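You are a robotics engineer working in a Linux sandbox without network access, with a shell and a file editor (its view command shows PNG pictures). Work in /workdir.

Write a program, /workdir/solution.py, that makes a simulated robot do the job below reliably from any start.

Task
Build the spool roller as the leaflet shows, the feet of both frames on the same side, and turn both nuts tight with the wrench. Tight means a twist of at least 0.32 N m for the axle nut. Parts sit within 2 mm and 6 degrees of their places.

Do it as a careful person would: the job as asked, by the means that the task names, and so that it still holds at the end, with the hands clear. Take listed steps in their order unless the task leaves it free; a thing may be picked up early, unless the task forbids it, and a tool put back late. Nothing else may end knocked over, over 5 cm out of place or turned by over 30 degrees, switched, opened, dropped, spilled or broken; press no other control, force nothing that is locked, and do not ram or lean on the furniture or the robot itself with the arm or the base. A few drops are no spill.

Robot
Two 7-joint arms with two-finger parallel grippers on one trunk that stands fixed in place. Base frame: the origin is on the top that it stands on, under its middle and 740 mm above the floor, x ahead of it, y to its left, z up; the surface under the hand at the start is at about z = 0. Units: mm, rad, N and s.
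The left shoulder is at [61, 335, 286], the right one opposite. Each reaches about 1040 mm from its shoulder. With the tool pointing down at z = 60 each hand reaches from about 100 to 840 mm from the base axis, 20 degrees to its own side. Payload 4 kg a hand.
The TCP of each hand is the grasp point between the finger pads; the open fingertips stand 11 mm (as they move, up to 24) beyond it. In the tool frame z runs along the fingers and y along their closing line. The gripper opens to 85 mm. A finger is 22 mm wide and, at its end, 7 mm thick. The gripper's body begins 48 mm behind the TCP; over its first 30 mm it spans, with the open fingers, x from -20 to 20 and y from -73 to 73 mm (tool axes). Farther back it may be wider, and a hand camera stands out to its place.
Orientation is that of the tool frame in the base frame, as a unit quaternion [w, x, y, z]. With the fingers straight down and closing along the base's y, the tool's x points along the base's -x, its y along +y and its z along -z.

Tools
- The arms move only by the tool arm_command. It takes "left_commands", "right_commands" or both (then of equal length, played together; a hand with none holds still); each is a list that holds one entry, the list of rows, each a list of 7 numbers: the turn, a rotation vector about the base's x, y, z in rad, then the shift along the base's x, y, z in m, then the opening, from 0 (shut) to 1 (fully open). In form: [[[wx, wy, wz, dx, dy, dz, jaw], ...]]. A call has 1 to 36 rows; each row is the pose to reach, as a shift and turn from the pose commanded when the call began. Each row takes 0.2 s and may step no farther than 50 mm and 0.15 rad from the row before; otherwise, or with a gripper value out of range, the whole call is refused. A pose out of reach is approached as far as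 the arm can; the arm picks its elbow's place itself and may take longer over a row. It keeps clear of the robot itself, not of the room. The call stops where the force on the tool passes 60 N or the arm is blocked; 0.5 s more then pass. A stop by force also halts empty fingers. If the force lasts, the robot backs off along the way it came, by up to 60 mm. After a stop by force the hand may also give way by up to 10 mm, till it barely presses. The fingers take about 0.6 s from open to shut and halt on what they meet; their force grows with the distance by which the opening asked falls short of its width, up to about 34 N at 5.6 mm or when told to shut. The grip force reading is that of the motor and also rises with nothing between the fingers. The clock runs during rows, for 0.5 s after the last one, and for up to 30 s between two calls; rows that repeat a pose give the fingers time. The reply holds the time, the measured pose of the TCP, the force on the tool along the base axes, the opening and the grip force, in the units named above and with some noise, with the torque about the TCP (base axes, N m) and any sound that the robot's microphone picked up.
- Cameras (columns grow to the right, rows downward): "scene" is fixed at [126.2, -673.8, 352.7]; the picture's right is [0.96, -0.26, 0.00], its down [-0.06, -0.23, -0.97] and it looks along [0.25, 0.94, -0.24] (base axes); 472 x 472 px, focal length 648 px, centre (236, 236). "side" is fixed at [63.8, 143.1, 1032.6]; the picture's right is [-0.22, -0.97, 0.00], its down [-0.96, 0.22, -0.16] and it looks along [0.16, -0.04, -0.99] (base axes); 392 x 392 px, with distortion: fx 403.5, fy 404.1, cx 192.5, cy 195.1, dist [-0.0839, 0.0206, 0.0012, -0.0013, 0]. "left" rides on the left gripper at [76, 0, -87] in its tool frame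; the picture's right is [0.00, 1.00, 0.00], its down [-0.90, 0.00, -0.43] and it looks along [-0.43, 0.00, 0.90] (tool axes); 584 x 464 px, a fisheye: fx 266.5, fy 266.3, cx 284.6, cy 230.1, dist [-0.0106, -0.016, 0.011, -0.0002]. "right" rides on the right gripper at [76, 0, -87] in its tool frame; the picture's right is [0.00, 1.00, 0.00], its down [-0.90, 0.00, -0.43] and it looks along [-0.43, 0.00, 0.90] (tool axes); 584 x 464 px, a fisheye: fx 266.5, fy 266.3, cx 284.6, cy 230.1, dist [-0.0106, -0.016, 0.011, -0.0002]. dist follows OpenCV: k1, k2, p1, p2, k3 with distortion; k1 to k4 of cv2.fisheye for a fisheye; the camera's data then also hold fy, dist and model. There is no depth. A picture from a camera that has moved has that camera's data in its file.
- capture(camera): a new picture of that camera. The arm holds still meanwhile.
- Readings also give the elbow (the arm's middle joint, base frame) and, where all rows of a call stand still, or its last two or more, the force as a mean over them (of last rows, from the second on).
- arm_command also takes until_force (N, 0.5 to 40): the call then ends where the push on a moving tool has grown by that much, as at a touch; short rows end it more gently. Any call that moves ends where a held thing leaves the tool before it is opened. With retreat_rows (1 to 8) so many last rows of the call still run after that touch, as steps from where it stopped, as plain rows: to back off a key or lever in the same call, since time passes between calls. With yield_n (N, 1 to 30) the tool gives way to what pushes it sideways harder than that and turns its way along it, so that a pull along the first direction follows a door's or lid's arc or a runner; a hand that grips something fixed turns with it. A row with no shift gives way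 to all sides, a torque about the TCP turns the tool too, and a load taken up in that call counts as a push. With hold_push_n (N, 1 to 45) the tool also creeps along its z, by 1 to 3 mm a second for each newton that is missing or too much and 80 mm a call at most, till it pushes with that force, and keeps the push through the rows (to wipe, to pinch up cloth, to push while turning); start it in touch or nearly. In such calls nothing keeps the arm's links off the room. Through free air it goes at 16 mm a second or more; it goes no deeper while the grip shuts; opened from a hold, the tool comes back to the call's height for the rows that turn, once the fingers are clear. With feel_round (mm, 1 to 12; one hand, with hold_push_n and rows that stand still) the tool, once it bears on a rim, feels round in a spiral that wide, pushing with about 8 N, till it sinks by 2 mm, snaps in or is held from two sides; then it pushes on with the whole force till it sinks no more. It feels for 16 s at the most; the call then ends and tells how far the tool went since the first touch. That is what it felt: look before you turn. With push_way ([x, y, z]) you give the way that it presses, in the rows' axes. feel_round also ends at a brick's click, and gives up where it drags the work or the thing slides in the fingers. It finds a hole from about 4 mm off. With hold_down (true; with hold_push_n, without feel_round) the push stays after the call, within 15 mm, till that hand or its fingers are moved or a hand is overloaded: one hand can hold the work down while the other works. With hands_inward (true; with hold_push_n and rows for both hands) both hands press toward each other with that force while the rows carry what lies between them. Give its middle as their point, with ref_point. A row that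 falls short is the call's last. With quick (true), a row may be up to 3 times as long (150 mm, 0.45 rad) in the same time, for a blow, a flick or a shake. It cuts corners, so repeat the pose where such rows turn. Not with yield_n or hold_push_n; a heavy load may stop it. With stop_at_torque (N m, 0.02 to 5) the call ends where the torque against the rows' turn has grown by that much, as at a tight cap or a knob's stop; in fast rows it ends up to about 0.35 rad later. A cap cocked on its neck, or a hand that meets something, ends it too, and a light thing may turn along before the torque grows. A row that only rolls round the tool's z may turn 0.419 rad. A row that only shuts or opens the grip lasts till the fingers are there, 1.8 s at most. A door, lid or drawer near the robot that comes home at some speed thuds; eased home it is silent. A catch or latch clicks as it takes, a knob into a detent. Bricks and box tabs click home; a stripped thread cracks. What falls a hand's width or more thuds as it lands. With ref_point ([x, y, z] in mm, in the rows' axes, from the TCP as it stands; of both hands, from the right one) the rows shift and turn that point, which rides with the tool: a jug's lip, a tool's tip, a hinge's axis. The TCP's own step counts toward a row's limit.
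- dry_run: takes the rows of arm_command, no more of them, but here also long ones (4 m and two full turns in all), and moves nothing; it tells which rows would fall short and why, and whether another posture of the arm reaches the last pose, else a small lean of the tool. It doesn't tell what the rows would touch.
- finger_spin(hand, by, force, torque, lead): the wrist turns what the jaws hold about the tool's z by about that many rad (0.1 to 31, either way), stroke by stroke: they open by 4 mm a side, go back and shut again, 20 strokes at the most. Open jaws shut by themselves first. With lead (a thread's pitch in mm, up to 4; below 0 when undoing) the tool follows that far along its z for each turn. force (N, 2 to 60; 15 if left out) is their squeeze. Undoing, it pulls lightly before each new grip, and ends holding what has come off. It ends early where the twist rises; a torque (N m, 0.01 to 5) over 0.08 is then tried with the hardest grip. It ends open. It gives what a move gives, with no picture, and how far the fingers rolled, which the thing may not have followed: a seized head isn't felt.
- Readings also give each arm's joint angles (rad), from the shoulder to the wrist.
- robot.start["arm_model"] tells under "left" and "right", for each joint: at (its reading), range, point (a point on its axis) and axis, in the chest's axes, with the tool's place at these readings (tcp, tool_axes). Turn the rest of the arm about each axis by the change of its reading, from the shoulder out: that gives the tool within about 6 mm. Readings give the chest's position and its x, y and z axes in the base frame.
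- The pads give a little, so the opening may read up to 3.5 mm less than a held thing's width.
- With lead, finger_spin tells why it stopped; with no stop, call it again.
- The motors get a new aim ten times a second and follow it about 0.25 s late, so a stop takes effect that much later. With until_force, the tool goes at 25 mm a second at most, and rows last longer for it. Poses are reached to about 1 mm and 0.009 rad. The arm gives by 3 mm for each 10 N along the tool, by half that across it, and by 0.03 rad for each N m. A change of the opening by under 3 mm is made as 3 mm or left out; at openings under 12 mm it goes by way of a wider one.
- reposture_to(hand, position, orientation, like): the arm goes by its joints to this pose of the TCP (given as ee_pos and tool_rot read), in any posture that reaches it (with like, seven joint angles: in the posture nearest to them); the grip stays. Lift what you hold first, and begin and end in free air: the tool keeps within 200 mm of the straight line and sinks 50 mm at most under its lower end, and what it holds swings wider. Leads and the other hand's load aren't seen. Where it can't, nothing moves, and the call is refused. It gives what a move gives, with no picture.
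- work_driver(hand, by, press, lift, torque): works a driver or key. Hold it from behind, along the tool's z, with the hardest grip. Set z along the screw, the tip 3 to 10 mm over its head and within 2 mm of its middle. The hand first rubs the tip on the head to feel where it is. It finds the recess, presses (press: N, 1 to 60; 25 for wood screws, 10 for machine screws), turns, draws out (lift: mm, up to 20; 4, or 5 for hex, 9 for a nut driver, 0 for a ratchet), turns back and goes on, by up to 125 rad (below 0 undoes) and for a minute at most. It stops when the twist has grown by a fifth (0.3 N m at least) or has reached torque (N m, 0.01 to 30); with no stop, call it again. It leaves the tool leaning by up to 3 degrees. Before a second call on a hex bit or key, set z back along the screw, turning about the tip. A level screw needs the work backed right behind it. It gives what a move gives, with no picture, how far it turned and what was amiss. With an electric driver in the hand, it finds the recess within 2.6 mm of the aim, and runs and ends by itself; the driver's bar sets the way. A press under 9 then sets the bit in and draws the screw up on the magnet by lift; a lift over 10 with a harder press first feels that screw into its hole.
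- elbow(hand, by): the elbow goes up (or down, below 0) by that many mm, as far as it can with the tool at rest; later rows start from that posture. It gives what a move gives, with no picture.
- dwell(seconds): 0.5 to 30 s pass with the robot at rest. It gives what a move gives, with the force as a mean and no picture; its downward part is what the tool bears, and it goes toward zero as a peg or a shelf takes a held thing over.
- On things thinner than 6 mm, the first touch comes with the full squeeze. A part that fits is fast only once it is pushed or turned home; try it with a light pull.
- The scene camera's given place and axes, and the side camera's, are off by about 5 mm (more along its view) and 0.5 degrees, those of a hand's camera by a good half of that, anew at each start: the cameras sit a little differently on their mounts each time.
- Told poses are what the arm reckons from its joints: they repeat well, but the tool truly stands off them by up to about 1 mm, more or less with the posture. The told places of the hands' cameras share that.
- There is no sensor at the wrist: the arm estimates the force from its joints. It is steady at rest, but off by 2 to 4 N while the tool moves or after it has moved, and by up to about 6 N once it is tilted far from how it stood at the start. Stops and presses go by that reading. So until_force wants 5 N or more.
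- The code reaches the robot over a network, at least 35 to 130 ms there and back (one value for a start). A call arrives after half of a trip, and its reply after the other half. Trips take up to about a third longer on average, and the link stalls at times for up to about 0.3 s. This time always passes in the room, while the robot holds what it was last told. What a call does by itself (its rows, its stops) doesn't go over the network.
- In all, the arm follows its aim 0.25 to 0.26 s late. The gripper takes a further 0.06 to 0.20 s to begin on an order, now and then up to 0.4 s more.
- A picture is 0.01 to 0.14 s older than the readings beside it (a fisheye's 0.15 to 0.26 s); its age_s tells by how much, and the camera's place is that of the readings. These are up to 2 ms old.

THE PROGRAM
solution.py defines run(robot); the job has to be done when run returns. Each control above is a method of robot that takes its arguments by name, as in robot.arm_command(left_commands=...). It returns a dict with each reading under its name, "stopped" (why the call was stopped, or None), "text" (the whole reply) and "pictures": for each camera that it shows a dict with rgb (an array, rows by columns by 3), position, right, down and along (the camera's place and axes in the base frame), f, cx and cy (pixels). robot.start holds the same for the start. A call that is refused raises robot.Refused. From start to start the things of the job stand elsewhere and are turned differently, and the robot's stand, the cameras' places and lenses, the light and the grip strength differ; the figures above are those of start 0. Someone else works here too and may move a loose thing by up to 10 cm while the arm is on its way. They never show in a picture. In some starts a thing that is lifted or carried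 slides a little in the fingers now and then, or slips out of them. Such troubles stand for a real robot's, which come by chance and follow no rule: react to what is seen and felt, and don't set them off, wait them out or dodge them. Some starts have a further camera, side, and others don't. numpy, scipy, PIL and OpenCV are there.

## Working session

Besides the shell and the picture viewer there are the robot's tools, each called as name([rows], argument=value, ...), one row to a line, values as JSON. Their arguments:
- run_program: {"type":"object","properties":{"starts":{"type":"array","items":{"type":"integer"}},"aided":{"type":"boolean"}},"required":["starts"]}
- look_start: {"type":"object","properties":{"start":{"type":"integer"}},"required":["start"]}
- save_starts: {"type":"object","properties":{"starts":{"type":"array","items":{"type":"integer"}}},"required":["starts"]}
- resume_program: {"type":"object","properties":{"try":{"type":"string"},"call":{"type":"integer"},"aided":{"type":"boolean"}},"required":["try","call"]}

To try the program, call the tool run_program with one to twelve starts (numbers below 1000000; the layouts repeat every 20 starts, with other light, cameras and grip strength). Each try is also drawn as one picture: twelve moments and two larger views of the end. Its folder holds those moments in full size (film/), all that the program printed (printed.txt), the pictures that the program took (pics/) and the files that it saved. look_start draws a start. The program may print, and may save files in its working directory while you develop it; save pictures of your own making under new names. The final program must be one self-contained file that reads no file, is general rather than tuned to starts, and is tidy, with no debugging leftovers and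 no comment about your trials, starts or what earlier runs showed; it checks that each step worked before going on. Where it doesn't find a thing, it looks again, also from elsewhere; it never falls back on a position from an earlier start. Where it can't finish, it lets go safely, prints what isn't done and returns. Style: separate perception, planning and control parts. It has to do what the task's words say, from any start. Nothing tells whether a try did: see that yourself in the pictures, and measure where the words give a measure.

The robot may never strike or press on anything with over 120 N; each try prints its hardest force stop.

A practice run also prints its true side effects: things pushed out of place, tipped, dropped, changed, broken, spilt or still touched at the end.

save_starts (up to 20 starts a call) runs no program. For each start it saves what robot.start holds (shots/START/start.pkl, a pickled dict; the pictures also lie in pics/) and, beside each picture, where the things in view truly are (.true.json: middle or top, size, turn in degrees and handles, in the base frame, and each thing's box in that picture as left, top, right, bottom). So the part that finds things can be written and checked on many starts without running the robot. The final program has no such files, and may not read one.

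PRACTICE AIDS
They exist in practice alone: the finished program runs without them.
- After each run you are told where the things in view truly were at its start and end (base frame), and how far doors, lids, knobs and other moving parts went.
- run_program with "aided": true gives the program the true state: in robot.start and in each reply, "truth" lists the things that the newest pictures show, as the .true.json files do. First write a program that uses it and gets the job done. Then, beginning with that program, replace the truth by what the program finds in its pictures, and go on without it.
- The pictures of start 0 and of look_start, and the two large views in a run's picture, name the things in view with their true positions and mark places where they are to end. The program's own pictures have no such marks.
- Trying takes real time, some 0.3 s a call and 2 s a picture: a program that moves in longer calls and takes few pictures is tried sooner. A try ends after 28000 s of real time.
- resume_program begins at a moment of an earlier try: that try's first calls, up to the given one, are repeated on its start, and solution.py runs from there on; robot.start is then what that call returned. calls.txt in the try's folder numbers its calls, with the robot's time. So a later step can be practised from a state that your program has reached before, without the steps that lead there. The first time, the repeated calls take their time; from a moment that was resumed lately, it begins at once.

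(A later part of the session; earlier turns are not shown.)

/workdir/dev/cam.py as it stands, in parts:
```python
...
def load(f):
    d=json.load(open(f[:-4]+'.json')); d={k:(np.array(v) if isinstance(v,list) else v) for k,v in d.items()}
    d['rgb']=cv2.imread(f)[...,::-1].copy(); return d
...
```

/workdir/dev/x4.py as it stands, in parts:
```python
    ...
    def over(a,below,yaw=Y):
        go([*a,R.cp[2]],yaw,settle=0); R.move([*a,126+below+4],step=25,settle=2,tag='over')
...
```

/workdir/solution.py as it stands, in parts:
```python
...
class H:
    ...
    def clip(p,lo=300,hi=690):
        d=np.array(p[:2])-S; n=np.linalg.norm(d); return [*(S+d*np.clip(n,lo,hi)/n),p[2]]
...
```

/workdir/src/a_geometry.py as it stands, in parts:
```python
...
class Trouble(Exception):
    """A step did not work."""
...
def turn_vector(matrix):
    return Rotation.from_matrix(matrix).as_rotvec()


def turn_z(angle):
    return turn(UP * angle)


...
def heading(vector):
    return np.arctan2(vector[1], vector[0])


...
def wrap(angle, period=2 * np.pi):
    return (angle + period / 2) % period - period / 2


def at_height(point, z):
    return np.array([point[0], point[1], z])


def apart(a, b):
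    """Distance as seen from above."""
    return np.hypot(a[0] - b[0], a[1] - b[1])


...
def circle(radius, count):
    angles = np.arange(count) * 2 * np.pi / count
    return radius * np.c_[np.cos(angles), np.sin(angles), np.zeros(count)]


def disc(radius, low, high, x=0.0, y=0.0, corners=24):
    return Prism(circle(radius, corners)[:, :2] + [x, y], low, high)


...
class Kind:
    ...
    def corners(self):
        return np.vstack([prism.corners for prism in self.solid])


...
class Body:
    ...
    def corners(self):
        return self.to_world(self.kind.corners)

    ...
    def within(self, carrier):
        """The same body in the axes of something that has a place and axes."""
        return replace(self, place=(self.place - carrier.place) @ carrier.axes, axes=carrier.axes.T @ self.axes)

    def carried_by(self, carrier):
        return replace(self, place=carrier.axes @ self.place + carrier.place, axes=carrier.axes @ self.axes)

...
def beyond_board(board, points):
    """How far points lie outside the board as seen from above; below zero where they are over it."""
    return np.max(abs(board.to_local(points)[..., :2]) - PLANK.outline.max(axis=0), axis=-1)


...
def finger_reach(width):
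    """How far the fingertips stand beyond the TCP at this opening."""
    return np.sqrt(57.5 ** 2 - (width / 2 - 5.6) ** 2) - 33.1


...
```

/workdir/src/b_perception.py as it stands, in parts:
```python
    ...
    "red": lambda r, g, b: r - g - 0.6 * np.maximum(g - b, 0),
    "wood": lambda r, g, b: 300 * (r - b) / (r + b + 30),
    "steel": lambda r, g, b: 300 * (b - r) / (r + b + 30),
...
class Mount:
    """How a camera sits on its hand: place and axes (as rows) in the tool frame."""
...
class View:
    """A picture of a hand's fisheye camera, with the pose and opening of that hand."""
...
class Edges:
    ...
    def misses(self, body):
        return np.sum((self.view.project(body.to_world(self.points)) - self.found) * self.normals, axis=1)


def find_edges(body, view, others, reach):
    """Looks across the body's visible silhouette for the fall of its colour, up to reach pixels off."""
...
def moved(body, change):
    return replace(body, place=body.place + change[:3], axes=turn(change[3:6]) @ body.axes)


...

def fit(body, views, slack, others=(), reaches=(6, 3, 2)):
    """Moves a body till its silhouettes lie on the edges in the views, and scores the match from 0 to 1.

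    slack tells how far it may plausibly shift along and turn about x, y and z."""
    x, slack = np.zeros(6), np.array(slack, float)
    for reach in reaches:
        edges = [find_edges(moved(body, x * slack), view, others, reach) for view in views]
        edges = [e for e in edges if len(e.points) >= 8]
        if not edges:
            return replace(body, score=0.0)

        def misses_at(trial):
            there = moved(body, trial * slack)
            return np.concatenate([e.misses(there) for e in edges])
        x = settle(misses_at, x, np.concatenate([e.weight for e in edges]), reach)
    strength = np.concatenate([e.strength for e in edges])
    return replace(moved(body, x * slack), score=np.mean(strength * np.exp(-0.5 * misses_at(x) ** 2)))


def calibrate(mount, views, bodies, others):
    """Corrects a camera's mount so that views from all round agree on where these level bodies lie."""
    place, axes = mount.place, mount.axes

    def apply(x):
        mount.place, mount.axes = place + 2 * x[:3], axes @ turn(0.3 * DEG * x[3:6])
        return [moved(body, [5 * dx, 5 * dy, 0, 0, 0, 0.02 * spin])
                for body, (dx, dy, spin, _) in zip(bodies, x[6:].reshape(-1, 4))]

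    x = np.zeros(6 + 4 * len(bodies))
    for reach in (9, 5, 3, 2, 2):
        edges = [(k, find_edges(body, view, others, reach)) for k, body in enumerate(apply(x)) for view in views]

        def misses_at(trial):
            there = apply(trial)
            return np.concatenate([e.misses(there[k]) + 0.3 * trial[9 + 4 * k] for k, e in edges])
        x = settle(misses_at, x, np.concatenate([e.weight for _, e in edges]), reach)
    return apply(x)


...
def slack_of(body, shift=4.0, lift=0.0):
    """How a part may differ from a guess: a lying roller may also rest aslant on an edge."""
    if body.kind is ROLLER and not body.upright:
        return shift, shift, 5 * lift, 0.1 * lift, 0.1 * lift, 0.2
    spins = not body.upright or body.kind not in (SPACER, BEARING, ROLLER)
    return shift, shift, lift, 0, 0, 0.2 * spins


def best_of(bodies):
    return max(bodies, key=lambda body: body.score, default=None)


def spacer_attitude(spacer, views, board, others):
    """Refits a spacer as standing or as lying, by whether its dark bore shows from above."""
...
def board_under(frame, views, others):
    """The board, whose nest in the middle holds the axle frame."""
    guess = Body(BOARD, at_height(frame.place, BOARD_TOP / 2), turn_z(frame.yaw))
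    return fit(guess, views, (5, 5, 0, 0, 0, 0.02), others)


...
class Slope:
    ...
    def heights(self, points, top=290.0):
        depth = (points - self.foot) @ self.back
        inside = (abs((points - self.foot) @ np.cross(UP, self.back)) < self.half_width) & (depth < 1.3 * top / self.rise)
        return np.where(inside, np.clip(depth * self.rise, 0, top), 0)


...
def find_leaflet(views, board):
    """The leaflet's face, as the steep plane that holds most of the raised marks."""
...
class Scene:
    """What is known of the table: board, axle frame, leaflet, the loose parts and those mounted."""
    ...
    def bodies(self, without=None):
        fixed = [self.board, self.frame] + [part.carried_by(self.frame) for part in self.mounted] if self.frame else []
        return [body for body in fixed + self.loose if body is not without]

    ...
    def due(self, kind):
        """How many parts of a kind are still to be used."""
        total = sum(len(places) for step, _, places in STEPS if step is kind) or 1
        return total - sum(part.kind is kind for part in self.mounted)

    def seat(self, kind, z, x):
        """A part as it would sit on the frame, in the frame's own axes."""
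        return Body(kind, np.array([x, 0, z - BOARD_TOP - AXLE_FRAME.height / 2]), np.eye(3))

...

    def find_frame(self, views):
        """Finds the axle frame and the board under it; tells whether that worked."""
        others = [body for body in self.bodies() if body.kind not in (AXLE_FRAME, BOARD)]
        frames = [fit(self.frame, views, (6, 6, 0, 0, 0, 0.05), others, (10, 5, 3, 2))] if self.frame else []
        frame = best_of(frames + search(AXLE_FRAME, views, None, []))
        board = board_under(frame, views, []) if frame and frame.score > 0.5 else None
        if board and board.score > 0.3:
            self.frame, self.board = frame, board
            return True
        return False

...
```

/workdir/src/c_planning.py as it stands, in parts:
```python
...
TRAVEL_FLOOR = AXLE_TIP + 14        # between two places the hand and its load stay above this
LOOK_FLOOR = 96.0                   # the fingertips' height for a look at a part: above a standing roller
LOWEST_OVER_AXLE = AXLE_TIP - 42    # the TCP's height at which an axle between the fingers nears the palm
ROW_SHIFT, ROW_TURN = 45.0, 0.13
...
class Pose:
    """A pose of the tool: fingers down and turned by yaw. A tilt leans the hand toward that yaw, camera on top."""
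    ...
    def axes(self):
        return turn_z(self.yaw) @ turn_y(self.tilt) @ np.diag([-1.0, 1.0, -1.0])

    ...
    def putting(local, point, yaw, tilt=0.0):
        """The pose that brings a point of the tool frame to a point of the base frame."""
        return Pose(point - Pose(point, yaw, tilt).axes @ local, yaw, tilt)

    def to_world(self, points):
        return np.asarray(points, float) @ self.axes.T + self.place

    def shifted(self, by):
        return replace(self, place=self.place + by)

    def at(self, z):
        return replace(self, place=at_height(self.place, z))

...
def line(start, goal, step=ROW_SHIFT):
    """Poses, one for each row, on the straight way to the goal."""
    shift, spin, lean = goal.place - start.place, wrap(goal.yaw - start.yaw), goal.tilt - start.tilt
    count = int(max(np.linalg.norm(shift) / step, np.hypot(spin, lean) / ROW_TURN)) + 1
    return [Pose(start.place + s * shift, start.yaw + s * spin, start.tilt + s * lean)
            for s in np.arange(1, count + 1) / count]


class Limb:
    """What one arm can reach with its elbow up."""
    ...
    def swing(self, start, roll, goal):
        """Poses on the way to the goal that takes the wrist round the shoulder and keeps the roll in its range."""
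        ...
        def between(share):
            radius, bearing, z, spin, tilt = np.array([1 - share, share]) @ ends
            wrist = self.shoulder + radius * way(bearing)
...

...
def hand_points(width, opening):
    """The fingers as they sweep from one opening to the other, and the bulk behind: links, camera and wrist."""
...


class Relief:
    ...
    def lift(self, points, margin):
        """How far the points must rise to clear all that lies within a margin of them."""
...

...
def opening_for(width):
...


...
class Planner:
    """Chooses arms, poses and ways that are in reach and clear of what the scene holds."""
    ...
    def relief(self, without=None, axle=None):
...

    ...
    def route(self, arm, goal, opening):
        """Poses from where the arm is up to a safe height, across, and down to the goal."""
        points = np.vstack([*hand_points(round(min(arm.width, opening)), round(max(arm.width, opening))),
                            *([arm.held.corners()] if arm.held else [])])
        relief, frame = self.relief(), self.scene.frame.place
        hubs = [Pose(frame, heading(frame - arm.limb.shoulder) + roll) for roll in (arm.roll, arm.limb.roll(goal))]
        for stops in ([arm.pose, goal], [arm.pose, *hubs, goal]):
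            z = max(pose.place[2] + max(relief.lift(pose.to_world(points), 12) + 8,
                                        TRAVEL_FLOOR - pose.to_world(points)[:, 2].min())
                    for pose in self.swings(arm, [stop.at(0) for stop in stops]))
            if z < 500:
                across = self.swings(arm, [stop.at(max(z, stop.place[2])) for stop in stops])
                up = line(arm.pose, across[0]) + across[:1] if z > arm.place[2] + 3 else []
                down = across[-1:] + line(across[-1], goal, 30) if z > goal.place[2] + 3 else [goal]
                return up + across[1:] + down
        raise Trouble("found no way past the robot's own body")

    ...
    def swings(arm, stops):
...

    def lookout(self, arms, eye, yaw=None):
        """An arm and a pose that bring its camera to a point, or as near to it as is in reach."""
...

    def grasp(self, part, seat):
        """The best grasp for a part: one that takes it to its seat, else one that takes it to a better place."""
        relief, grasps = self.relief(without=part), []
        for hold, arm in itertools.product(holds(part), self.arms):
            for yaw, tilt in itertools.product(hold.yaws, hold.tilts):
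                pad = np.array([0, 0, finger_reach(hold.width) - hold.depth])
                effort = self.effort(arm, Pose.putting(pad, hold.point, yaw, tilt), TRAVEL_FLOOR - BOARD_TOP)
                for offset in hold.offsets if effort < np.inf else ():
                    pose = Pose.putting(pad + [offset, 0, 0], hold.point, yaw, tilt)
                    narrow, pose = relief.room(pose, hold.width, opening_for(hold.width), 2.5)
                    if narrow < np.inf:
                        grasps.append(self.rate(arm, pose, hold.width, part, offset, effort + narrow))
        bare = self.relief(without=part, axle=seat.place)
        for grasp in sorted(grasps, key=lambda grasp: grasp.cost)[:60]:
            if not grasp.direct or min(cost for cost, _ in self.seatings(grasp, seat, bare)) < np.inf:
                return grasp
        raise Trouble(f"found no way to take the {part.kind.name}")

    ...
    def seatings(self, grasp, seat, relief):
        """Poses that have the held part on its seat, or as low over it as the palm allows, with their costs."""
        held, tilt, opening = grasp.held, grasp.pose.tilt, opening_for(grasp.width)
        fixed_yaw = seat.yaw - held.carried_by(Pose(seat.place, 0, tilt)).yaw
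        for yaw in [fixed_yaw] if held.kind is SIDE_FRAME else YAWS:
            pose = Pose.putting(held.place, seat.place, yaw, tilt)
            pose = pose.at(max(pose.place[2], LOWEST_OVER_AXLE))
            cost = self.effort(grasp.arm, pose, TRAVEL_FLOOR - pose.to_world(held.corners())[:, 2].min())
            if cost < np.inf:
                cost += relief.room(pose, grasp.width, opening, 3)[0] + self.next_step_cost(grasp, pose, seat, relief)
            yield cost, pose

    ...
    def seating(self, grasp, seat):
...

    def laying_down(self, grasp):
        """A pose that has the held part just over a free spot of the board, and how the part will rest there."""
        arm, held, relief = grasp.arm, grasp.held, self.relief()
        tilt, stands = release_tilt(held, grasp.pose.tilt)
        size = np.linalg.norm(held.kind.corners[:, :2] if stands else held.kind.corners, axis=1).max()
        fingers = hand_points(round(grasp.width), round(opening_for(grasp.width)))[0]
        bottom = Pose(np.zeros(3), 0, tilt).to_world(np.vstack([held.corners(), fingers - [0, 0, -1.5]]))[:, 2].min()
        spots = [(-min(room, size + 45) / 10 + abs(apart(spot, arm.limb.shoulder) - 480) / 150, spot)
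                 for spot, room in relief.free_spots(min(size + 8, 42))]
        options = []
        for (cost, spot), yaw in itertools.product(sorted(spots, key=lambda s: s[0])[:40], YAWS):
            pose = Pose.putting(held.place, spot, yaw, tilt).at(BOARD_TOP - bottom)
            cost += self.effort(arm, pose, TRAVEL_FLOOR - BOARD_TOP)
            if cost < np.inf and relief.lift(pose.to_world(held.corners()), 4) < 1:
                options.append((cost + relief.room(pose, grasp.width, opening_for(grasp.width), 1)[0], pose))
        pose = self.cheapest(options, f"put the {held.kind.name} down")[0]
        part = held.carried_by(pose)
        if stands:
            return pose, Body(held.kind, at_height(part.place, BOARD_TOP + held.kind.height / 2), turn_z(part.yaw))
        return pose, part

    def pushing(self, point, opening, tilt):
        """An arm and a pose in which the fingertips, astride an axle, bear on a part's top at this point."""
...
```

```bash
cd /workdir && python3 - <<'E'
p='src/c_planning.py'; s=open(p).read()
s=s.replace("""        bottom = Pose(np.zeros(3), 0, tilt).to_world(np.vstack([held.corners(), fingers - [0, 0, -1.5]]))[:, 2].min()
""","""        level = Pose(np.zeros(3), 0, tilt)
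        bottom = min(level.lowest(held.corners()), level.lowest(fingers) - 1.5)
""")
s=s.replace("""    def shifted(self, by):
""","""    def lowest(self, points):
        return self.to_world(points)[:, 2].min()

    def shifted(self, by):
""")
s=s.replace("""        points = np.vstack([*hand_points(round(min(arm.width, opening)), round(max(arm.width, opening))),
                            *([arm.held.corners()] if arm.held else [])])
""","""        points = np.vstack([*hand_points(round(opening), round(opening)), *([arm.held.corners()] if arm.held else [])])
""")
s=s.replace("""            z = max(pose.place[2] + max(relief.lift(pose.to_world(points), 12) + 8,
                                        TRAVEL_FLOOR - pose.to_world(points)[:, 2].min())
                    for pose in self.swings(arm, [stop.at(0) for stop in stops]))
""","""            z = max(max(relief.lift(pose.to_world(points), 6) + 12, TRAVEL_FLOOR - pose.lowest(points))
                    for pose in self.swings(arm, [stop.at(0) for stop in stops])[1:])
""")
s=s.replace("TRAVEL_FLOOR - pose.to_world(held.corners())[:, 2].min())","TRAVEL_FLOOR - pose.lowest(held.corners()))")
s=s.replace('''    def grasp(self, part, seat):
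''','''    def over(self, grasp):
        """A pose straight above a grasp from which to look at the part."""
        fingers = hand_points(round(grasp.width), round(opening_for(grasp.width)))[0]
        return grasp.pose.shifted(max(LOOK_FLOOR - grasp.pose.lowest(fingers), 45) * UP)

    def grasp(self, part, seat):
''')
open(p,'w').write(s)

p='src/b_perception.py'; s=open(p).read()
old=s[s.index("def fit(body, views"):s.index("def calibrate(")]
new='''def fit(body, views, slack, others=(), reaches=(6, 3, 2), riders=()):
    """Moves a body till its silhouettes lie on the edges in the views, and scores the match from 0 to 1.

    slack tells how far it may plausibly shift along and turn about x, y and z. Riders move with it."""
    def group(trial):
        carrier = moved(body, trial * slack)
        return [carrier] + [rider.carried_by(carrier) for rider in riders]

    def misses_at(trial):
        there = group(trial)
        return np.concatenate([e.misses(there[k]) for k, e in edges])

    x, slack = np.zeros(6), np.array(slack, float)
    for reach in reaches:
        members = group(x)
        edges = [(k, find_edges(member, view, [*others, *members[:k], *members[k + 1:]], reach))
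                 for k, member in enumerate(members) for view in views]
        edges = [(k, e) for k, e in edges if len(e.points) >= 8]
        if not edges:
            return replace(body, score=0.0)
        x = settle(misses_at, x, np.concatenate([e.weight for _, e in edges]), reach)
    strength = np.concatenate([e.strength for _, e in edges])
    return replace(group(x)[0], score=np.mean(strength * np.exp(-0.5 * misses_at(x) ** 2)))


'''
s=s.replace(old,new)
s=s.replace('''    "wood": lambda''','''    "not blue": lambda r, g, b: np.maximum(g, r) - b,
    "wood": lambda''')
old=s[s.index("    def find_frame(self, views):"):]
new='''    def move_frame(self, frame):
        """Takes the frame to be there; the board and what lies on it go with it."""
        def along(body):
            return body.within(self.frame).carried_by(frame)
        for part in self.loose:
            if beyond_board(self.board, part.place) < 0:
                part.place, part.axes = along(part).place, along(part).axes
        self.board, self.frame = along(self.board), frame

    def find_frame(self, views):
        """Finds the axle frame and the board under it anywhere in the views; tells whether that worked."""
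        frames = [fit(guess, views, (2, 2, 0, 0, 0, 0.02), (), (3, 2), self.mounted)
                  for guess in search(AXLE_FRAME, views, None, [], 0.4)]
        frame = best_of(frames)
        board = board_under(frame, views, []) if frame and frame.score > 0.5 else None
        if board is None or board.score < 0.3:
            return False
        if self.frame:
            self.move_frame(frame)
        self.frame, self.board = frame, board
        return True

    def refit_frame(self, view, others=()):
        """Corrects the frame's place by a close view of it and of what it carries; tells whether it is still there."""
        frame = fit(self.frame, [view], (2, 2, 0, 0, 0, 0.015), [*self.loose, *others], riders=self.mounted)
        if frame.score > 0.45:
            self.move_frame(frame)
        return frame.score > 0.45

    def find_parts(self, kind, views):
        """Looks for missing parts of a kind, on their holders and elsewhere."""
        for holder in kind.holders:
            guess = self.holder(kind, holder)
            if holder not in self.emptied and all(apart(guess.place, part.place) > 8 for part in self.parts(kind)):
                part = fit(guess, views, slack_of(guess, 2), self.bodies(), (3, 2))
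                self.loose += [part] if part.score > 0.45 else []
        missing = self.due(kind) - len(self.parts(kind))
        if missing > 0:
            self.loose += self.search(kind, views, self.bodies())[:missing]

    def search(self, kind, views, others):
        found = search(kind, views, self.board, others)
        return [part for part in found if self.leaflet is None or self.leaflet.heights(part.place) < 25]

    def look_again(self, part, view):
        """Refits a loose part to a fresh view, or finds where it has gone; None if the view does not show it."""
        others = self.bodies(without=part)
        seen = fit(part, [view], slack_of(part, 3), others)
        if part.kind is SPACER:
            seen = spacer_attitude(seen, [view], self.board, others)
        if seen.score < (0.35 if part.kind is SPANNER else 0.45):
            seen = min(self.search(part.kind, [view], others), key=lambda body: apart(body.place, part.place), default=None)
        self.loose = [body for body in self.loose if body is not part] + ([seen] if seen else [])
        return seen

    def follow_rollers(self, view):
        """Standing rollers are tall enough to be in the hand's way: notes one that is no longer where it was."""
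        known = self.parts(ROLLER)
        for new in self.search(ROLLER, [view], self.bodies()) if known else ():
            scores = [fit(old, [view], slack_of(old, 2), self.bodies(without=old)).score for old in known]
            gone = [old for old, score in zip(known, scores) if score < 0.4 and apart(old.place, new.place) < 130]
            if gone and new.score > 0.7:
                gone[0].place, gone[0].axes = new.place, new.axes

    def in_hand(self, held, view):
        """Where in the tool frame a held part is seen to be, if it has kept its height there."""
        hand = view.hand[0]
        part = held.carried_by(hand)
        spin = 0.02 * (held.kind in (SIDE_FRAME, SPANNER))
        seen = fit(part, [view], (2, 2, 0, 0, 0, spin), self.bodies())
        return seen.within(hand) if seen.score > 0.45 else held

    def height_over(self, seat, view):
        """How far above its seat a part sits on the axle; None if the view shows none there."""
        part, others = seat.carried_by(self.frame), self.bodies()
        if part.kind is NUT:
            part = replace(part, kind=replace(NUT, colour="not blue", seen=[disc(7, -3.25, 3.25)]))
        rises = np.arange(0, AXLE_TIP + part.kind.height / 2 - part.place[2], 5)
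        best = best_of(fit(replace(part, place=part.place + rise * UP), [view], (0.15, 0.15, 3, 0, 0, 0), others, (3, 2))
                       for rise in rises)
        return best.place[2] - part.place[2] if best.score > 0.45 else None

    def take(self, part):
        self.loose.remove(part)
        self.emptied += [h for h in part.kind.holders if apart(self.holder(part.kind, h).place, part.place) < 5]
'''
s=s.replace(old,new)
open(p,'w').write(s)
E
cat > src/d_control.py <<'E'
# ======================================================================================
# Control
# ======================================================================================

FULLY_OPEN = 85.0
ROLL_ROW = 0.4      # a row that only rolls the tool may turn it this far


class Arm:
    """One arm with its gripper and its camera."""

    def __init__(self, robot, side):
        self.robot, self.side = robot, side
        self.limb = Limb(robot.start["arm_model"][side], robot.start["chest position"])
        self.read(robot.start)
        self.mount = Mount(robot.start["pictures"][side], self.place, self.axes)
        self.opening = min(self.width, FULLY_OPEN)      # as last asked
        self.held = None                                # the part between the fingers, in the tool frame
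        self.resting = self.calibrated = False

    def read(self, reply):
        def reading(name):
            return np.array(reply[f"{self.side}_{name}"], float)
        self.place, self.width = reading("ee_pos"), float(reading("gripper_width"))
        self.axes = Rotation.from_quat(np.roll(reading("tool_rot"), -1)).as_matrix()
        self.force, self.torque = reading("wrist_force"), reading("wrist_torque")
        self.roll = np.pi + reading("joint angles")[6] * (1 if self.side == "right" else -1)
        self.stopped = reply.get("stopped")

    @property
    def pose(self):
        return Pose(self.place, heading(self.axes[:, 1]) - np.pi / 2, np.arctan2(self.axes[2, 0], -self.axes[2, 2]))

    def play(self, rows, **options):
        """Plays rows of a turn and a shift, both counted from the pose that was last commanded."""
        rows = [[*map(float, spin), *(float(d) / 1000 for d in shift), self.opening / FULLY_OPEN] for spin, shift in rows]
        self.read(self.robot.arm_command(**{f"{self.side}_commands": [rows]}, **options))
        if self.held and self.width < 4:
            name, self.held = self.held.kind.name, None
            raise Trouble(f"the {name} slipped out of the fingers")

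    def follow(self, poses, **options):
        """Moves through poses, one for each row; tells whether it was stopped on the way."""
        while poses:
            rows = [np.array([turn_vector(pose.axes @ self.axes.T), pose.place - self.place]) for pose in poses[:32]]
            rows = list(itertools.takewhile(lambda row: np.linalg.norm(row[0]) < 2.9, rows))
            lead_in = int(np.max(np.linalg.norm(rows[0], axis=1) / [0.145, 48])) + 1
            self.play([rows[0] * k / lead_in for k in range(1, lead_in)] + rows, **options)
            if self.stopped:
                return True
            if np.linalg.norm(self.place - poses[len(rows) - 1].place) > 15:
                raise Trouble(f"the {self.side} arm fell short of its pose")
            poses = poses[len(rows):]
        return False

    def move(self, poses):
        if self.follow(poses + poses[-1:]):
            raise Trouble(f"the {self.side} arm met something on its way")

    def go(self, goal, step=ROW_SHIFT):
        self.move(line(self.pose, goal, step))

    def settle(self, goal):
        """Goes to a pose that is near by, to within a few tenths of a millimetre."""
        for _ in range(3):
            miss = np.linalg.norm([goal.place - self.place, turn_vector(goal.axes @ self.axes.T)], axis=1)
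            if np.all(miss < [0.4, 0.004]):
                return
            self.go(goal, 12)

    def rise(self, by, step=20):
        self.go(self.pose.shifted(by * UP), step)

    def touch(self, goal, force, gentle=6.0):
        """Goes toward a pose, slowly over its last stretch, till it meets that force; tells whether it did."""
        start = self.pose
        slow = goal.shifted(np.clip(start.place[2] - goal.place[2], 0, gentle) * UP)
        fast = line(start, slow, 5) if start.place[2] > slow.place[2] + 0.5 else []
        return self.follow(fast + line(fast[-1] if fast else start, goal, 1.6), until_force=force)

    def nudge(self, shift):
        self.play([(np.zeros(3), shift)])

    def grip(self, opening):
        self.opening = float(opening)
        self.nudge(np.zeros(3))

    def release(self):
        self.held = None
        self.grip(opening_for(self.width))

    def spin(self, angle, step=ROLL_ROW, **options):
        """Rolls the tool about its own z, clockwise as seen from behind; tells how far it got."""
        before, count = self.roll, min(int(abs(angle) / step) + 1, 36)
        self.play([(self.axes[:, 2] * angle * k / count, np.zeros(3)) for k in range(1, count + 1)], **options)
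        return before - self.roll

    def twist_about(self, pivot):
        """The torque, in N m, with which the tool's load resists a clockwise turn about an upright axis."""
        return (self.torque + np.cross(self.place - pivot, self.force) / 1000)[2]

    def look(self):
        self.read(self.robot.dwell(seconds=0.5))
        picture = self.robot.capture(camera=self.side)["pictures"][self.side]
        return View(picture, self.place, self.width, self.mount)
E
cat > src/e_job.py <<'E'
# ======================================================================================
# The job
# ======================================================================================

TRIES = 7
SEATED = 2.5            # a part counts as on its seat when it is seen no higher than this
PUSH_OPENINGS = {SPACER: 10.0, BEARING: 11.0, ROLLER: 23.0, SIDE_FRAME: 0.0}
PUSH_FORCE = 40.0
PUSH_TILT = 34 * DEG    # leaning so, the fingertips reach down an axle that is longer than they are
FINGER_TWIST = 0.1
SPANNER_TWIST = 0.6
OVERVIEWS = [(400, -170, 340), (400, -20, 340), (400, 130, 340)]
STATIONS = [(x, -25, 312) for x in (-250, -90, 80, 220)]        # places for the camera, in the board's axes
FAR_STATIONS = [(-380, -60, 330), (-200, -170, 330), (60, -170, 330), (330, -110, 330), (330, 90, 330),
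                (60, 110, 330), (-200, 110, 330)]
PROBES = np.vstack([np.zeros((1, 3)), circle(1.3, 6)[[0, 3, 1, 4, 2, 5]], circle(2.6, 10)])


class Job:
    def __init__(self, robot):
        self.scene = Scene()
        self.arms = [Arm(robot, side) for side in ("right", "left")]
        self.arm = self.arms[0]
        self.planner = Planner(self.scene, self.arms)
        self.grasp = None       # by which the working arm holds its part
        self.tight = []

    # ---------------------------------------------------------------- getting about

    def travel(self, goal, opening=None):
        arm = self.arm
        route = self.planner.route(arm, goal, arm.width if opening is None else opening)
        if opening is not None:
            if arm.place[2] < TRAVEL_FLOOR + 15:        # the fingers keep their opening till they are clear
                top = max(k for k, pose in enumerate(route) if k == 0 or apart(pose.place, arm.place) < 0.5)
                arm.move(route[:top + 1])
                route = route[top:]
            arm.opening = opening
        arm.move(route)

    def rest(self, arm):
        goal = arm.limb.rest()
        if self.scene.frame:
            arm.move(self.planner.route(arm, goal, arm.width))
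        else:
            lifted = arm.pose.at(max(arm.place[2], OVERVIEWS[0][2]))
            arm.move(line(arm.pose, lifted) + arm.limb.swing(lifted, arm.roll, goal))
        arm.resting = True

    def use(self, arm):
        for other in self.arms:
            if other is not arm and not other.resting:
                self.rest(other)
        self.arm, arm.resting = arm, False
        if self.scene.frame and not arm.calibrated:
            self.calibrate([])

    def look_from(self, eye, arms, yaw=None):
        arm, pose = self.planner.lookout(arms, eye, yaw)
        self.use(arm)
        self.travel(pose, FULLY_OPEN)
        return arm.look()

    def station(self, place):
        return at_height(self.scene.board.to_world(place), place[2])

    # ---------------------------------------------------------------- finding things

    def survey(self):
        """Finds the board, the leaflet and the parts."""
        arm, scene, views = self.arm, self.scene, []
        self.use(arm)
        arm.opening = FULLY_OPEN
        arm.go(arm.pose.at(max(arm.place[2], OVERVIEWS[0][2])))
        for roll, higher in ((320 * DEG, 0), (250 * DEG, 90), (160 * DEG, 90)):
            for place in sorted(np.array(OVERVIEWS) + higher * UP, key=lambda place: apart(place, arm.place)):
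                arm.move(arm.limb.swing(arm.pose, arm.roll, Pose(place, heading(place - arm.limb.shoulder) + roll)))
                views.append(arm.look())
            if scene.find_frame(views):
                break
        else:
            raise Trouble("the axle frame was not found")
        scene.leaflet = find_leaflet(views, scene.board)
        for kind in (ROLLER, SIDE_FRAME):
            scene.find_parts(kind, views)
        stations = self.calibrate(views)
        scene.leaflet = find_leaflet(views[-3:] + stations, scene.board) or scene.leaflet
        scene.loose = []
        for kind in (ROLLER, SIDE_FRAME, BEARING, SPANNER, NUT, SPACER):
            scene.find_parts(kind, stations)

    def calibrate(self, views):
        """Looks along the board and at the frame from all sides to learn how the camera sits; gives the former views."""
        arm, scene = self.arm, self.scene
        arm.calibrated = True
        eyes = [self.station(place) for place in STATIONS]
        eyes = eyes if apart(eyes[0], arm.place) < apart(eyes[-1], arm.place) else eyes[::-1]
        stations = [self.look_from(eye, [arm], scene.board.yaw + np.pi / 2) for eye in eyes]
        views = views + stations
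        rolls = [(5.6, 165, 0), (4.2, 200, 40), (2.7, 165, 0), (1.3, 200, 30)]
        for roll, z, aside in rolls if arm.roll > np.pi else rolls[::-1]:
            yaw = heading(scene.frame.place - arm.limb.shoulder) + roll
            self.travel(Pose(at_height(scene.frame.place + aside * way(yaw), z), yaw))
            views.append(arm.look())
        frame, board = calibrate(arm.mount, views, [scene.frame, scene.board], scene.bodies()[2:])
        scene.move_frame(frame)
        scene.board = board
        return stations

    def find_part(self, kind, near):
        """A loose part of this kind; where none is known, the hands look about for one."""
        scene = self.scene
        for ring in (STATIONS, FAR_STATIONS, STATIONS + FAR_STATIONS):
            eyes = [self.station(place) for place in ring]
            while eyes and not scene.parts(kind):
                eyes.sort(key=lambda eye: apart(eye, near))
                facing = scene.board.yaw + (np.pi / 2 if len(ring) <= len(FAR_STATIONS) else -np.pi / 2)
                view = self.look_from(eyes.pop(0), self.arms, facing)
                scene.follow_rollers(view)
                scene.find_parts(kind, [view])
            scene.emptied = [] if ring is FAR_STATIONS and not scene.parts(kind) else scene.emptied
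        if not scene.parts(kind):
            raise Trouble(f"no {kind.name} was found")
        return min(scene.parts(kind), key=lambda part: apart(part.place, near))

    def find_frame_again(self):
        for higher in (0, 80):
            if self.scene.find_frame([self.look_from(self.station((x, -25, 330 + higher)), [self.arm]) for x in (-70, 70)]):
                return
        raise Trouble("the axle frame is not to be seen")

    def inspect(self, seat):
        """How far above its seat a part sits on the axle, or None if there is none."""
        scene, arm = self.scene, self.arm
        for aside in (None, 90 * DEG, -90 * DEG):
            place = seat.carried_by(scene.frame).place
            if aside is None and apart(arm.place, place) < 15:
                view = arm.look()
            else:
                yaw = scene.frame.yaw + (aside or 60 * DEG)
                view = self.look_from(at_height(place - 80 * way(yaw), 260), [arm], yaw)
            height = scene.height_over(seat, view) if scene.refit_frame(view) else None
            if height is not None:
                return height
        return None

    # ---------------------------------------------------------------- taking and laying down

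    def fetch(self, kind, seat):
        """Takes a part so that it can go on its seat; one that lies badly is first put in a better place."""
        scene, planner, near = self.scene, self.planner, self.arm.place
        for _ in range(8):
            part = self.find_part(kind, near)
            near, grasp = part.place, planner.grasp(part, seat.carried_by(scene.frame))
            self.use(grasp.arm)
            self.travel(planner.over(grasp), opening_for(grasp.width))
            view = self.arm.look()
            scene.follow_rollers(view)
            part = scene.look_again(part, view)
            if part is None:
                planner.shunned.append(grasp.pose)
                continue
            near, grasp = part.place, planner.grasp(part, seat.carried_by(scene.frame))
            pose = self.arm.pose
            if grasp.arm is self.arm and apart(grasp.pose.place, pose.place) < 12 \
                    and np.hypot(wrap(grasp.pose.yaw - pose.yaw), grasp.pose.tilt - pose.tilt) < 20 * DEG:
                self.pick(part, grasp)
                if grasp.direct:
                    return
                self.lay_down()
                near = scene.loose[-1].place
        raise Trouble(f"the {kind.name} could not be taken")

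    def pick(self, part, grasp):
        arm = self.arm
        arm.opening = opening_for(grasp.width)
        arm.settle(grasp.pose.at(arm.place[2]))
        arm.touch(grasp.pose, 10, 3)
        if arm.place[2] < grasp.pose.place[2] + 3:
            arm.settle(grasp.pose.at(max(arm.place[2], grasp.pose.place[2])))
            pose = arm.pose
            arm.grip(0)
            if -3.5 < arm.width - grasp.width < (5 if part.kind is ROLLER else 2.5):
                arm.held = part.within(pose)
                arm.held.place[1] = grasp.held.place[1]
                self.grasp = replace(grasp, held=arm.held)
                self.scene.take(part)
                arm.rise(16, 8)
                return
            arm.release()
        self.planner.shunned.append(grasp.pose)
        raise Trouble(f"the fingers missed the {part.kind.name}")

    def lay_down(self):
        pose, part = self.planner.laying_down(self.grasp)
        self.put(pose, part)

    def put(self, pose, part):
        """Lowers the held part till it touches, near this pose, and lets it go."""
        arm = self.arm
        self.travel(pose.at(pose.place[2] + LOOK_FLOOR - BOARD_TOP))
        arm.settle(pose.at(arm.place[2]))
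        arm.touch(pose.shifted(-2 * UP), 6)
        if arm.place[2] > pose.place[2] + 8:
            self.planner.shunned.append(pose)
            raise Trouble(f"something is in the way of the {part.kind.name}")
        arm.release()
        self.scene.loose.append(part)
        arm.rise(45, 12)

    # ---------------------------------------------------------------- mounting

    def hover(self, seat):
        """Holds the part over the axles, looks at both, and gives the pose that has it on its seat."""
        arm, scene = self.arm, self.scene
        for _ in range(2):
            goal = self.planner.seating(self.grasp, seat.carried_by(scene.frame))
            self.travel(self.sunk(goal, AXLE_TIP - TRAVEL_FLOOR))
            view = arm.look()
            if scene.refit_frame(view, [arm.held.carried_by(view.hand[0])]):
                arm.held = scene.in_hand(arm.held, view)
                target = seat.carried_by(scene.frame)
                turn_by = wrap(target.yaw - arm.held.carried_by(goal).yaw) if seat.kind is SIDE_FRAME else 0
                return Pose.putting(arm.held.place, target.place, goal.yaw + turn_by, goal.tilt)
            self.find_frame_again()
        raise Trouble("the axle frame is not where it was")

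    def depth(self, pose):
        """How far below the axles' tips the held part reaches at this pose."""
        return AXLE_TIP - pose.to_world(self.arm.held.place)[2] + self.arm.held.kind.height / 2

    def sunk(self, pose, depth):
        return pose.shifted((self.depth(pose) - depth) * UP)

    def find_axle(self, goal, enough):
        """Lowers the held part over an axle's tip, trying round about if it lands on that; gives the goal as it proved."""
        arm = self.arm
        for probe in PROBES:
            trial = goal.shifted(turn_z(goal.yaw) @ probe)
            arm.settle(self.sunk(trial, -3))
            arm.touch(self.sunk(trial, enough + 3.5), 6, 12)
            if self.depth(arm.pose) > enough:
                return trial
            arm.rise(3)
        raise Trouble(f"the {arm.held.kind.name} does not go on the axle")

    def thread_on(self, seat):
        arm, kind = self.arm, seat.kind
        goal = self.hover(seat)
        if kind is BEARING:         # it grips the axle, so the fingers only start it
            arm.settle(self.sunk(goal, -3))
            arm.go(self.sunk(goal, 11), 2.5)
            arm.held = None
            arm.nudge(4 * UP)
        elif kind is NUT:
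            self.run_down(self.find_axle(goal, 1.0))
        else:
            goal = self.find_axle(goal, 3.0)
            arm.touch(goal.at(max(goal.place[2] - 2, LOWEST_OVER_AXLE)), 10)
        arm.release()
        self.clear_axle()

    def clear_axle(self):
        arm = self.arm
        arm.rise(TRAVEL_FLOOR - arm.pose.lowest(hand_points(0, round(arm.width))[0]), 25)

    def run_down(self, goal):
        """Spins the held nut down its thread, stroke by stroke, till it is snug."""
        arm, turned, start = self.arm, 0.0, self.arm.place[2]
        arm.held = None
        while turned < 60:
            stroke = arm.roll - 25 * DEG
            arm.nudge(-(0.3 + THREAD_PITCH * stroke / (2 * np.pi)) * UP)
            turned += arm.spin(stroke, stop_at_torque=FINGER_TWIST)
            if arm.stopped:
                if turned < 20:
                    raise Trouble("the nut binds on its thread")
                return
            arm.release()
            back = (335 * DEG - arm.roll) // (60 * DEG) * 60 * DEG      # the pads meet flats again
            arm.spin(-back)
            z = max(start - THREAD_PITCH * turned / (2 * np.pi), goal.place[2] + 1.5)
            arm.settle(Pose(at_height(goal.place, z), arm.pose.yaw))
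            arm.grip(0)
            if abs(arm.width - NUT.width) > 2.5:
                raise Trouble("the nut is not on its thread")
        raise Trouble("the nut turns without end")

    def push(self, goal, force):
        """Pushes down as far as a hard stop near this pose; tells how far above the pose it ended."""
        arm = self.arm
        arm.touch(goal.shifted(-(0.27 * force + 3) * UP), force, 0.27 * force + 3)
        if arm.place[2] > goal.place[2] + SEATED:       # a tight fit: go on from a load that is already there
            arm.nudge(-3.5 * UP)
            arm.touch(goal.shifted(-(0.27 * force + 3) * UP), force - 3, 0.27 * force + 3)
        return arm.place[2] - goal.place[2]

    def push_home(self, seat, height):
        """Pushes a part that sits so high over its seat down onto it, with the fingertips astride the axle."""
        part = seat.carried_by(self.scene.frame)
        opening, top = PUSH_OPENINGS[seat.kind], part.place + part.kind.height / 2 * UP
        force = PUSH_FORCE if seat.kind is BEARING else 15
        upright_to = max(top[2], LOWEST_OVER_AXLE - finger_reach(opening))
        if top[2] + height > upright_to + 14 or top[2] == upright_to:
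            arm, goal = self.planner.pushing(at_height(top, upright_to), opening, 0)
            self.use(arm)
            tip = goal.shifted((AXLE_TIP - upright_to) * UP)
            self.travel(tip.shifted(14 * UP), 0)
            arm.settle(tip.shifted(max(top[2] + height - AXLE_TIP + 4, 4) * UP))
            if top[2] + height > AXLE_TIP - 3:      # shut fingers bring it level with the tip
                self.push(tip, force)
                arm.rise(4)
            arm.grip(opening)
            arm.settle(tip.shifted(2.5 * UP))
            if top[2] == upright_to:
                self.push(goal, force)
            else:
                arm.touch(goal, force, 0)
            height = arm.place[2] - goal.place[2] + upright_to - top[2]
            self.leave_push()
        if top[2] < upright_to and top[2] + height < upright_to + 14:
            arm, goal = self.planner.pushing(top, opening, PUSH_TILT)
            self.use(arm)
            self.travel(goal.shifted((TRAVEL_FLOOR - top[2]) * UP), opening + 12)
            arm.settle(goal.at(arm.place[2]))
            arm.go(goal.shifted((height + 14) * UP), 12)
            arm.grip(opening)
            arm.settle(goal.shifted((height + 8) * UP))
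            self.push(goal, force)
            self.leave_push()

    def leave_push(self):
        arm = self.arm
        arm.play([(np.zeros(3), z * UP) for z in (7, 14)])
        arm.grip(arm.opening + 12)
        self.clear_axle()

    def mount(self, seat):
        """Gets one part onto its seat, whatever comes between."""
        height = None
        for _ in range(TRIES):
            try:
                if height is None:
                    self.fetch(seat.kind, seat)
                    self.thread_on(seat)
                else:
                    self.push_home(seat, height)
            except Trouble as trouble:
                self.recover(trouble)
            height = self.inspect(seat)
            if height is not None and (height < SEATED or seat.kind is NUT):
                self.scene.mounted.append(seat)
                return
        raise Trouble(f"a {seat.kind.name} could not be mounted")

    def recover(self, trouble):
        """Frees the hand after a step that did not work."""
        print(f"Trying again: {trouble}.")
        arm = self.arm
        if arm.held:
            self.lay_down()
        else:
            arm.release()
            self.clear_axle()

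    # ---------------------------------------------------------------- tightening

    def tighten(self, x):
        """Sets the spanner's ring on a nut and turns that tight."""
        arm = self.arm
        goal = self.hover(self.scene.seat(SPANNER, 121.5, x))
        pivot = goal.to_world(arm.held.place)
        for angle in np.arange(0, 64, 5) * DEG:
            trial = goal.turned(-angle, pivot)
            arm.settle(trial.shifted((12.5 if angle == 0 else 7.5) * UP))
            arm.touch(trial.shifted(-1 * UP), 6, 14)
            if arm.place[2] < goal.place[2] + 2.5:
                break
            arm.rise(2)
        else:
            raise Trouble("the spanner does not go on the nut")
        self.turn_tight(pivot)
        self.clear_axle()
        self.tight.append(x)

    def turn_tight(self, pivot):
        arm = self.arm
        free = arm.twist_about(pivot)
        for _ in range(40):
            arm.play([(-0.04 * UP, np.zeros(3))] * 2, ref_point=list(pivot - arm.place))
            if arm.twist_about(pivot) - free > SPANNER_TWIST:
                break
        else:
            raise Trouble("the nut did not get tight")
        arm.play([(0.06 * UP, np.zeros(3))], ref_point=list(pivot - arm.place))

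    def use_spanner(self):
        scene = self.scene
        for _ in range(TRIES):
            try:
                if not self.arm.held:
                    self.fetch(SPANNER, scene.seat(SPANNER, 121.5, AXLE_X[0]))
                for x in AXLE_X:
                    if x not in self.tight:
                        self.tighten(x)
                rests = scene.holder(SPANNER, SPANNER.holders[0])
                yaw = rests.yaw - self.arm.held.carried_by(replace(self.grasp.pose, yaw=0)).yaw
                self.put(Pose.putting(self.arm.held.place, rests.place, yaw, self.grasp.pose.tilt), rests)
                return
            except Trouble as trouble:
                self.recover(trouble)
        raise Trouble("the nuts could not be tightened")

    # ---------------------------------------------------------------- all of it

    def build(self):
        self.survey()
        for kind, z, places in STEPS:
            for x in places:
                self.mount(self.scene.seat(kind, z, x))
        self.use_spanner()

    def withdraw(self):
        if self.arm.held:
            self.lay_down()
        for arm in self.arms:
            if not arm.resting:
                self.rest(arm)


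def run(robot):
    job = Job(robot)
    try:
        job.build()
        print("The spool roller is built and both nuts are tight.")
    except (Trouble, robot.Refused) as trouble:
        print(f"Not done: {trouble}.")
    job.withdraw()
E
cat > build.sh <<'E'
#!/bin/bash
# ./build.sh [extra files...]  -> solution.py
cd /workdir
python3 - "$@" <<'P'
import glob,sys
parts=[open(f).read().strip('\n') for f in sorted(glob.glob('src/[a-e]_*.py'))+sys.argv[1:]]
open('solution.py','w').write('\n\n\n'.join(parts)+'\n')
P
python3 -m py_compile solution.py && wc -l solution.py
E
chmod +x build.sh; ./build.sh; python3 -c "
import json;d=json.load(open('shots/7/pics/000_right.true.json'));print(d.keys());[print(t) for t in d['things']]" | cut -c1-220
```

```text
1665 solution.py
dict_keys(['time_s', 'things'])
{'name': 'axle spacer', 'centre': [309.0, 345.0, 18.0], 'size': [13.0, 13.0, 8.0], 'yaw': -71.0, 'tilt': 0, 'foot_top_z': [14.0, 22.0], 'box': [449, 130, 459, 139]}
{'name': 'axle spacer', 'centre': [189.0, 341.0, 18.0], 'size': [13.0, 13.0, 8.0], 'yaw': 157.0, 'tilt': 0, 'foot_top_z': [14.0, 22.0], 'box': [450, 65, 461, 76]}
{'name': 'skate bearing', 'centre': [240.0, 328.0, 23.0], 'size': [22.0, 22.0, 7.0], 'yaw': -90.0, 'tilt': 0, 'foot_top_z': [19.0, 26.0], 'box': [442, 88, 458, 103]}
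{'name': 'skate bearing', 'centre': [240.0, 278.0, 23.0], 'size': [22.0, 22.0, 7.0], 'yaw': -90.0, 'tilt': 0, 'foot_top_z': [19.0, 26.0], 'box': [419, 82, 435, 98]}
{'name': 'flanged roller', 'centre': [398.0, 50.0, 23.0], 'size': [36.0, 36.0, 68.0], 'yaw': 124.0, 'tilt': 81, 'foot_top_z': [-4.0, 49.0], 'box': [279, 153, 303, 197]}
{'name': 'axle spacer', 'centre': [176.0, -40.0, 18.0], 'size': [13.0, 13.0, 8.0], 'yaw': 128.0, 'tilt': 0, 'foot_top_z': [14.0, 22.0], 'box': [226, 35, 236, 45]}
{'name': 'axle spacer', 'centre': [168.0, -72.0, 18.0], 'size': [13.0, 13.0, 8.0], 'yaw': 92.0, 'tilt': 0, 'foot_top_z': [14.0, 22.0], 'box': [206, 33, 217, 43]}
{'name': 'skate bearing', 'centre': [240.0, 228.0, 23.0], 'size': [22.0, 22.0, 7.0], 'yaw': -90.0, 'tilt': 0, 'foot_top_z': [19.0, 26.0], 'box': [393, 77, 409, 93]}
{'name': 'skate bearing', 'centre': [240.0, 178.0, 23.0], 'size': [22.0, 22.0, 7.0], 'yaw': -90.0, 'tilt': 0, 'foot_top_z': [19.0, 26.0], 'box': [364, 73, 380, 88]}
{'name': 'flanged roller', 'centre': [335.0, 213.0, 48.0], 'size': [36.0, 36.0, 68.0], 'yaw': -66.0, 'tilt': 0, 'foot_top_z': [14.0, 82.0], 'box': [377, 127, 417, 159]}
{'name': 'side frame', 'centre': [321.0, -140.0, 28.0], 'size': [144.0, 46.0, 8.0], 'yaw': -90.0, 'tilt': 0, 'foot_top_z': [24.0, 32.0], 'box': [129, 115, 214, 152]}
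{'name': 'axle nut', 'centre': [255.0, -90.0, 25.0], 'size': [13.0, 15.0, 6.0], 'yaw': -90.0, 'tilt': 0, 'foot_top_z': [22.0, 28.0], 'box': [194, 85, 205, 95]}
{'name': 'axle nut', 'centre': [255.0, -145.0, 25.0], 'size': [13.0, 15.0, 6.0], 'yaw': -90.0, 'tilt': 0, 'foot_top_z': [22.0, 28.0], 'box': [162, 88, 173, 100]}
{'name': 'roller leaflet', 'centre': [527.0, 75.0, 133.0], 'size': [420.0, 193.0, 265.0], 'yaw': -90.0, 'tilt': 0, 'foot_top_z': [0.0, 265.0], 'box': [158, 193, 465, 373]}
{'name': 'axle frame', 'centre': [246.0, 60.0, 70.0], 'size': [144.0, 46.0, 112.0], 'yaw': -90.0, 'tilt': 0, 'foot_top_z': [14.0, 126.0], 'box': [248, 66, 349, 96]}
{'name': 'roller kit board', 'centre': [255.0, 60.0, 13.0], 'size': [600.0, 220.0, 26.0], 'yaw': -90.0, 'tilt': 0, 'foot_top_z': [0.0, 26.0], 'box': [97, 46, 488, 169]}
```

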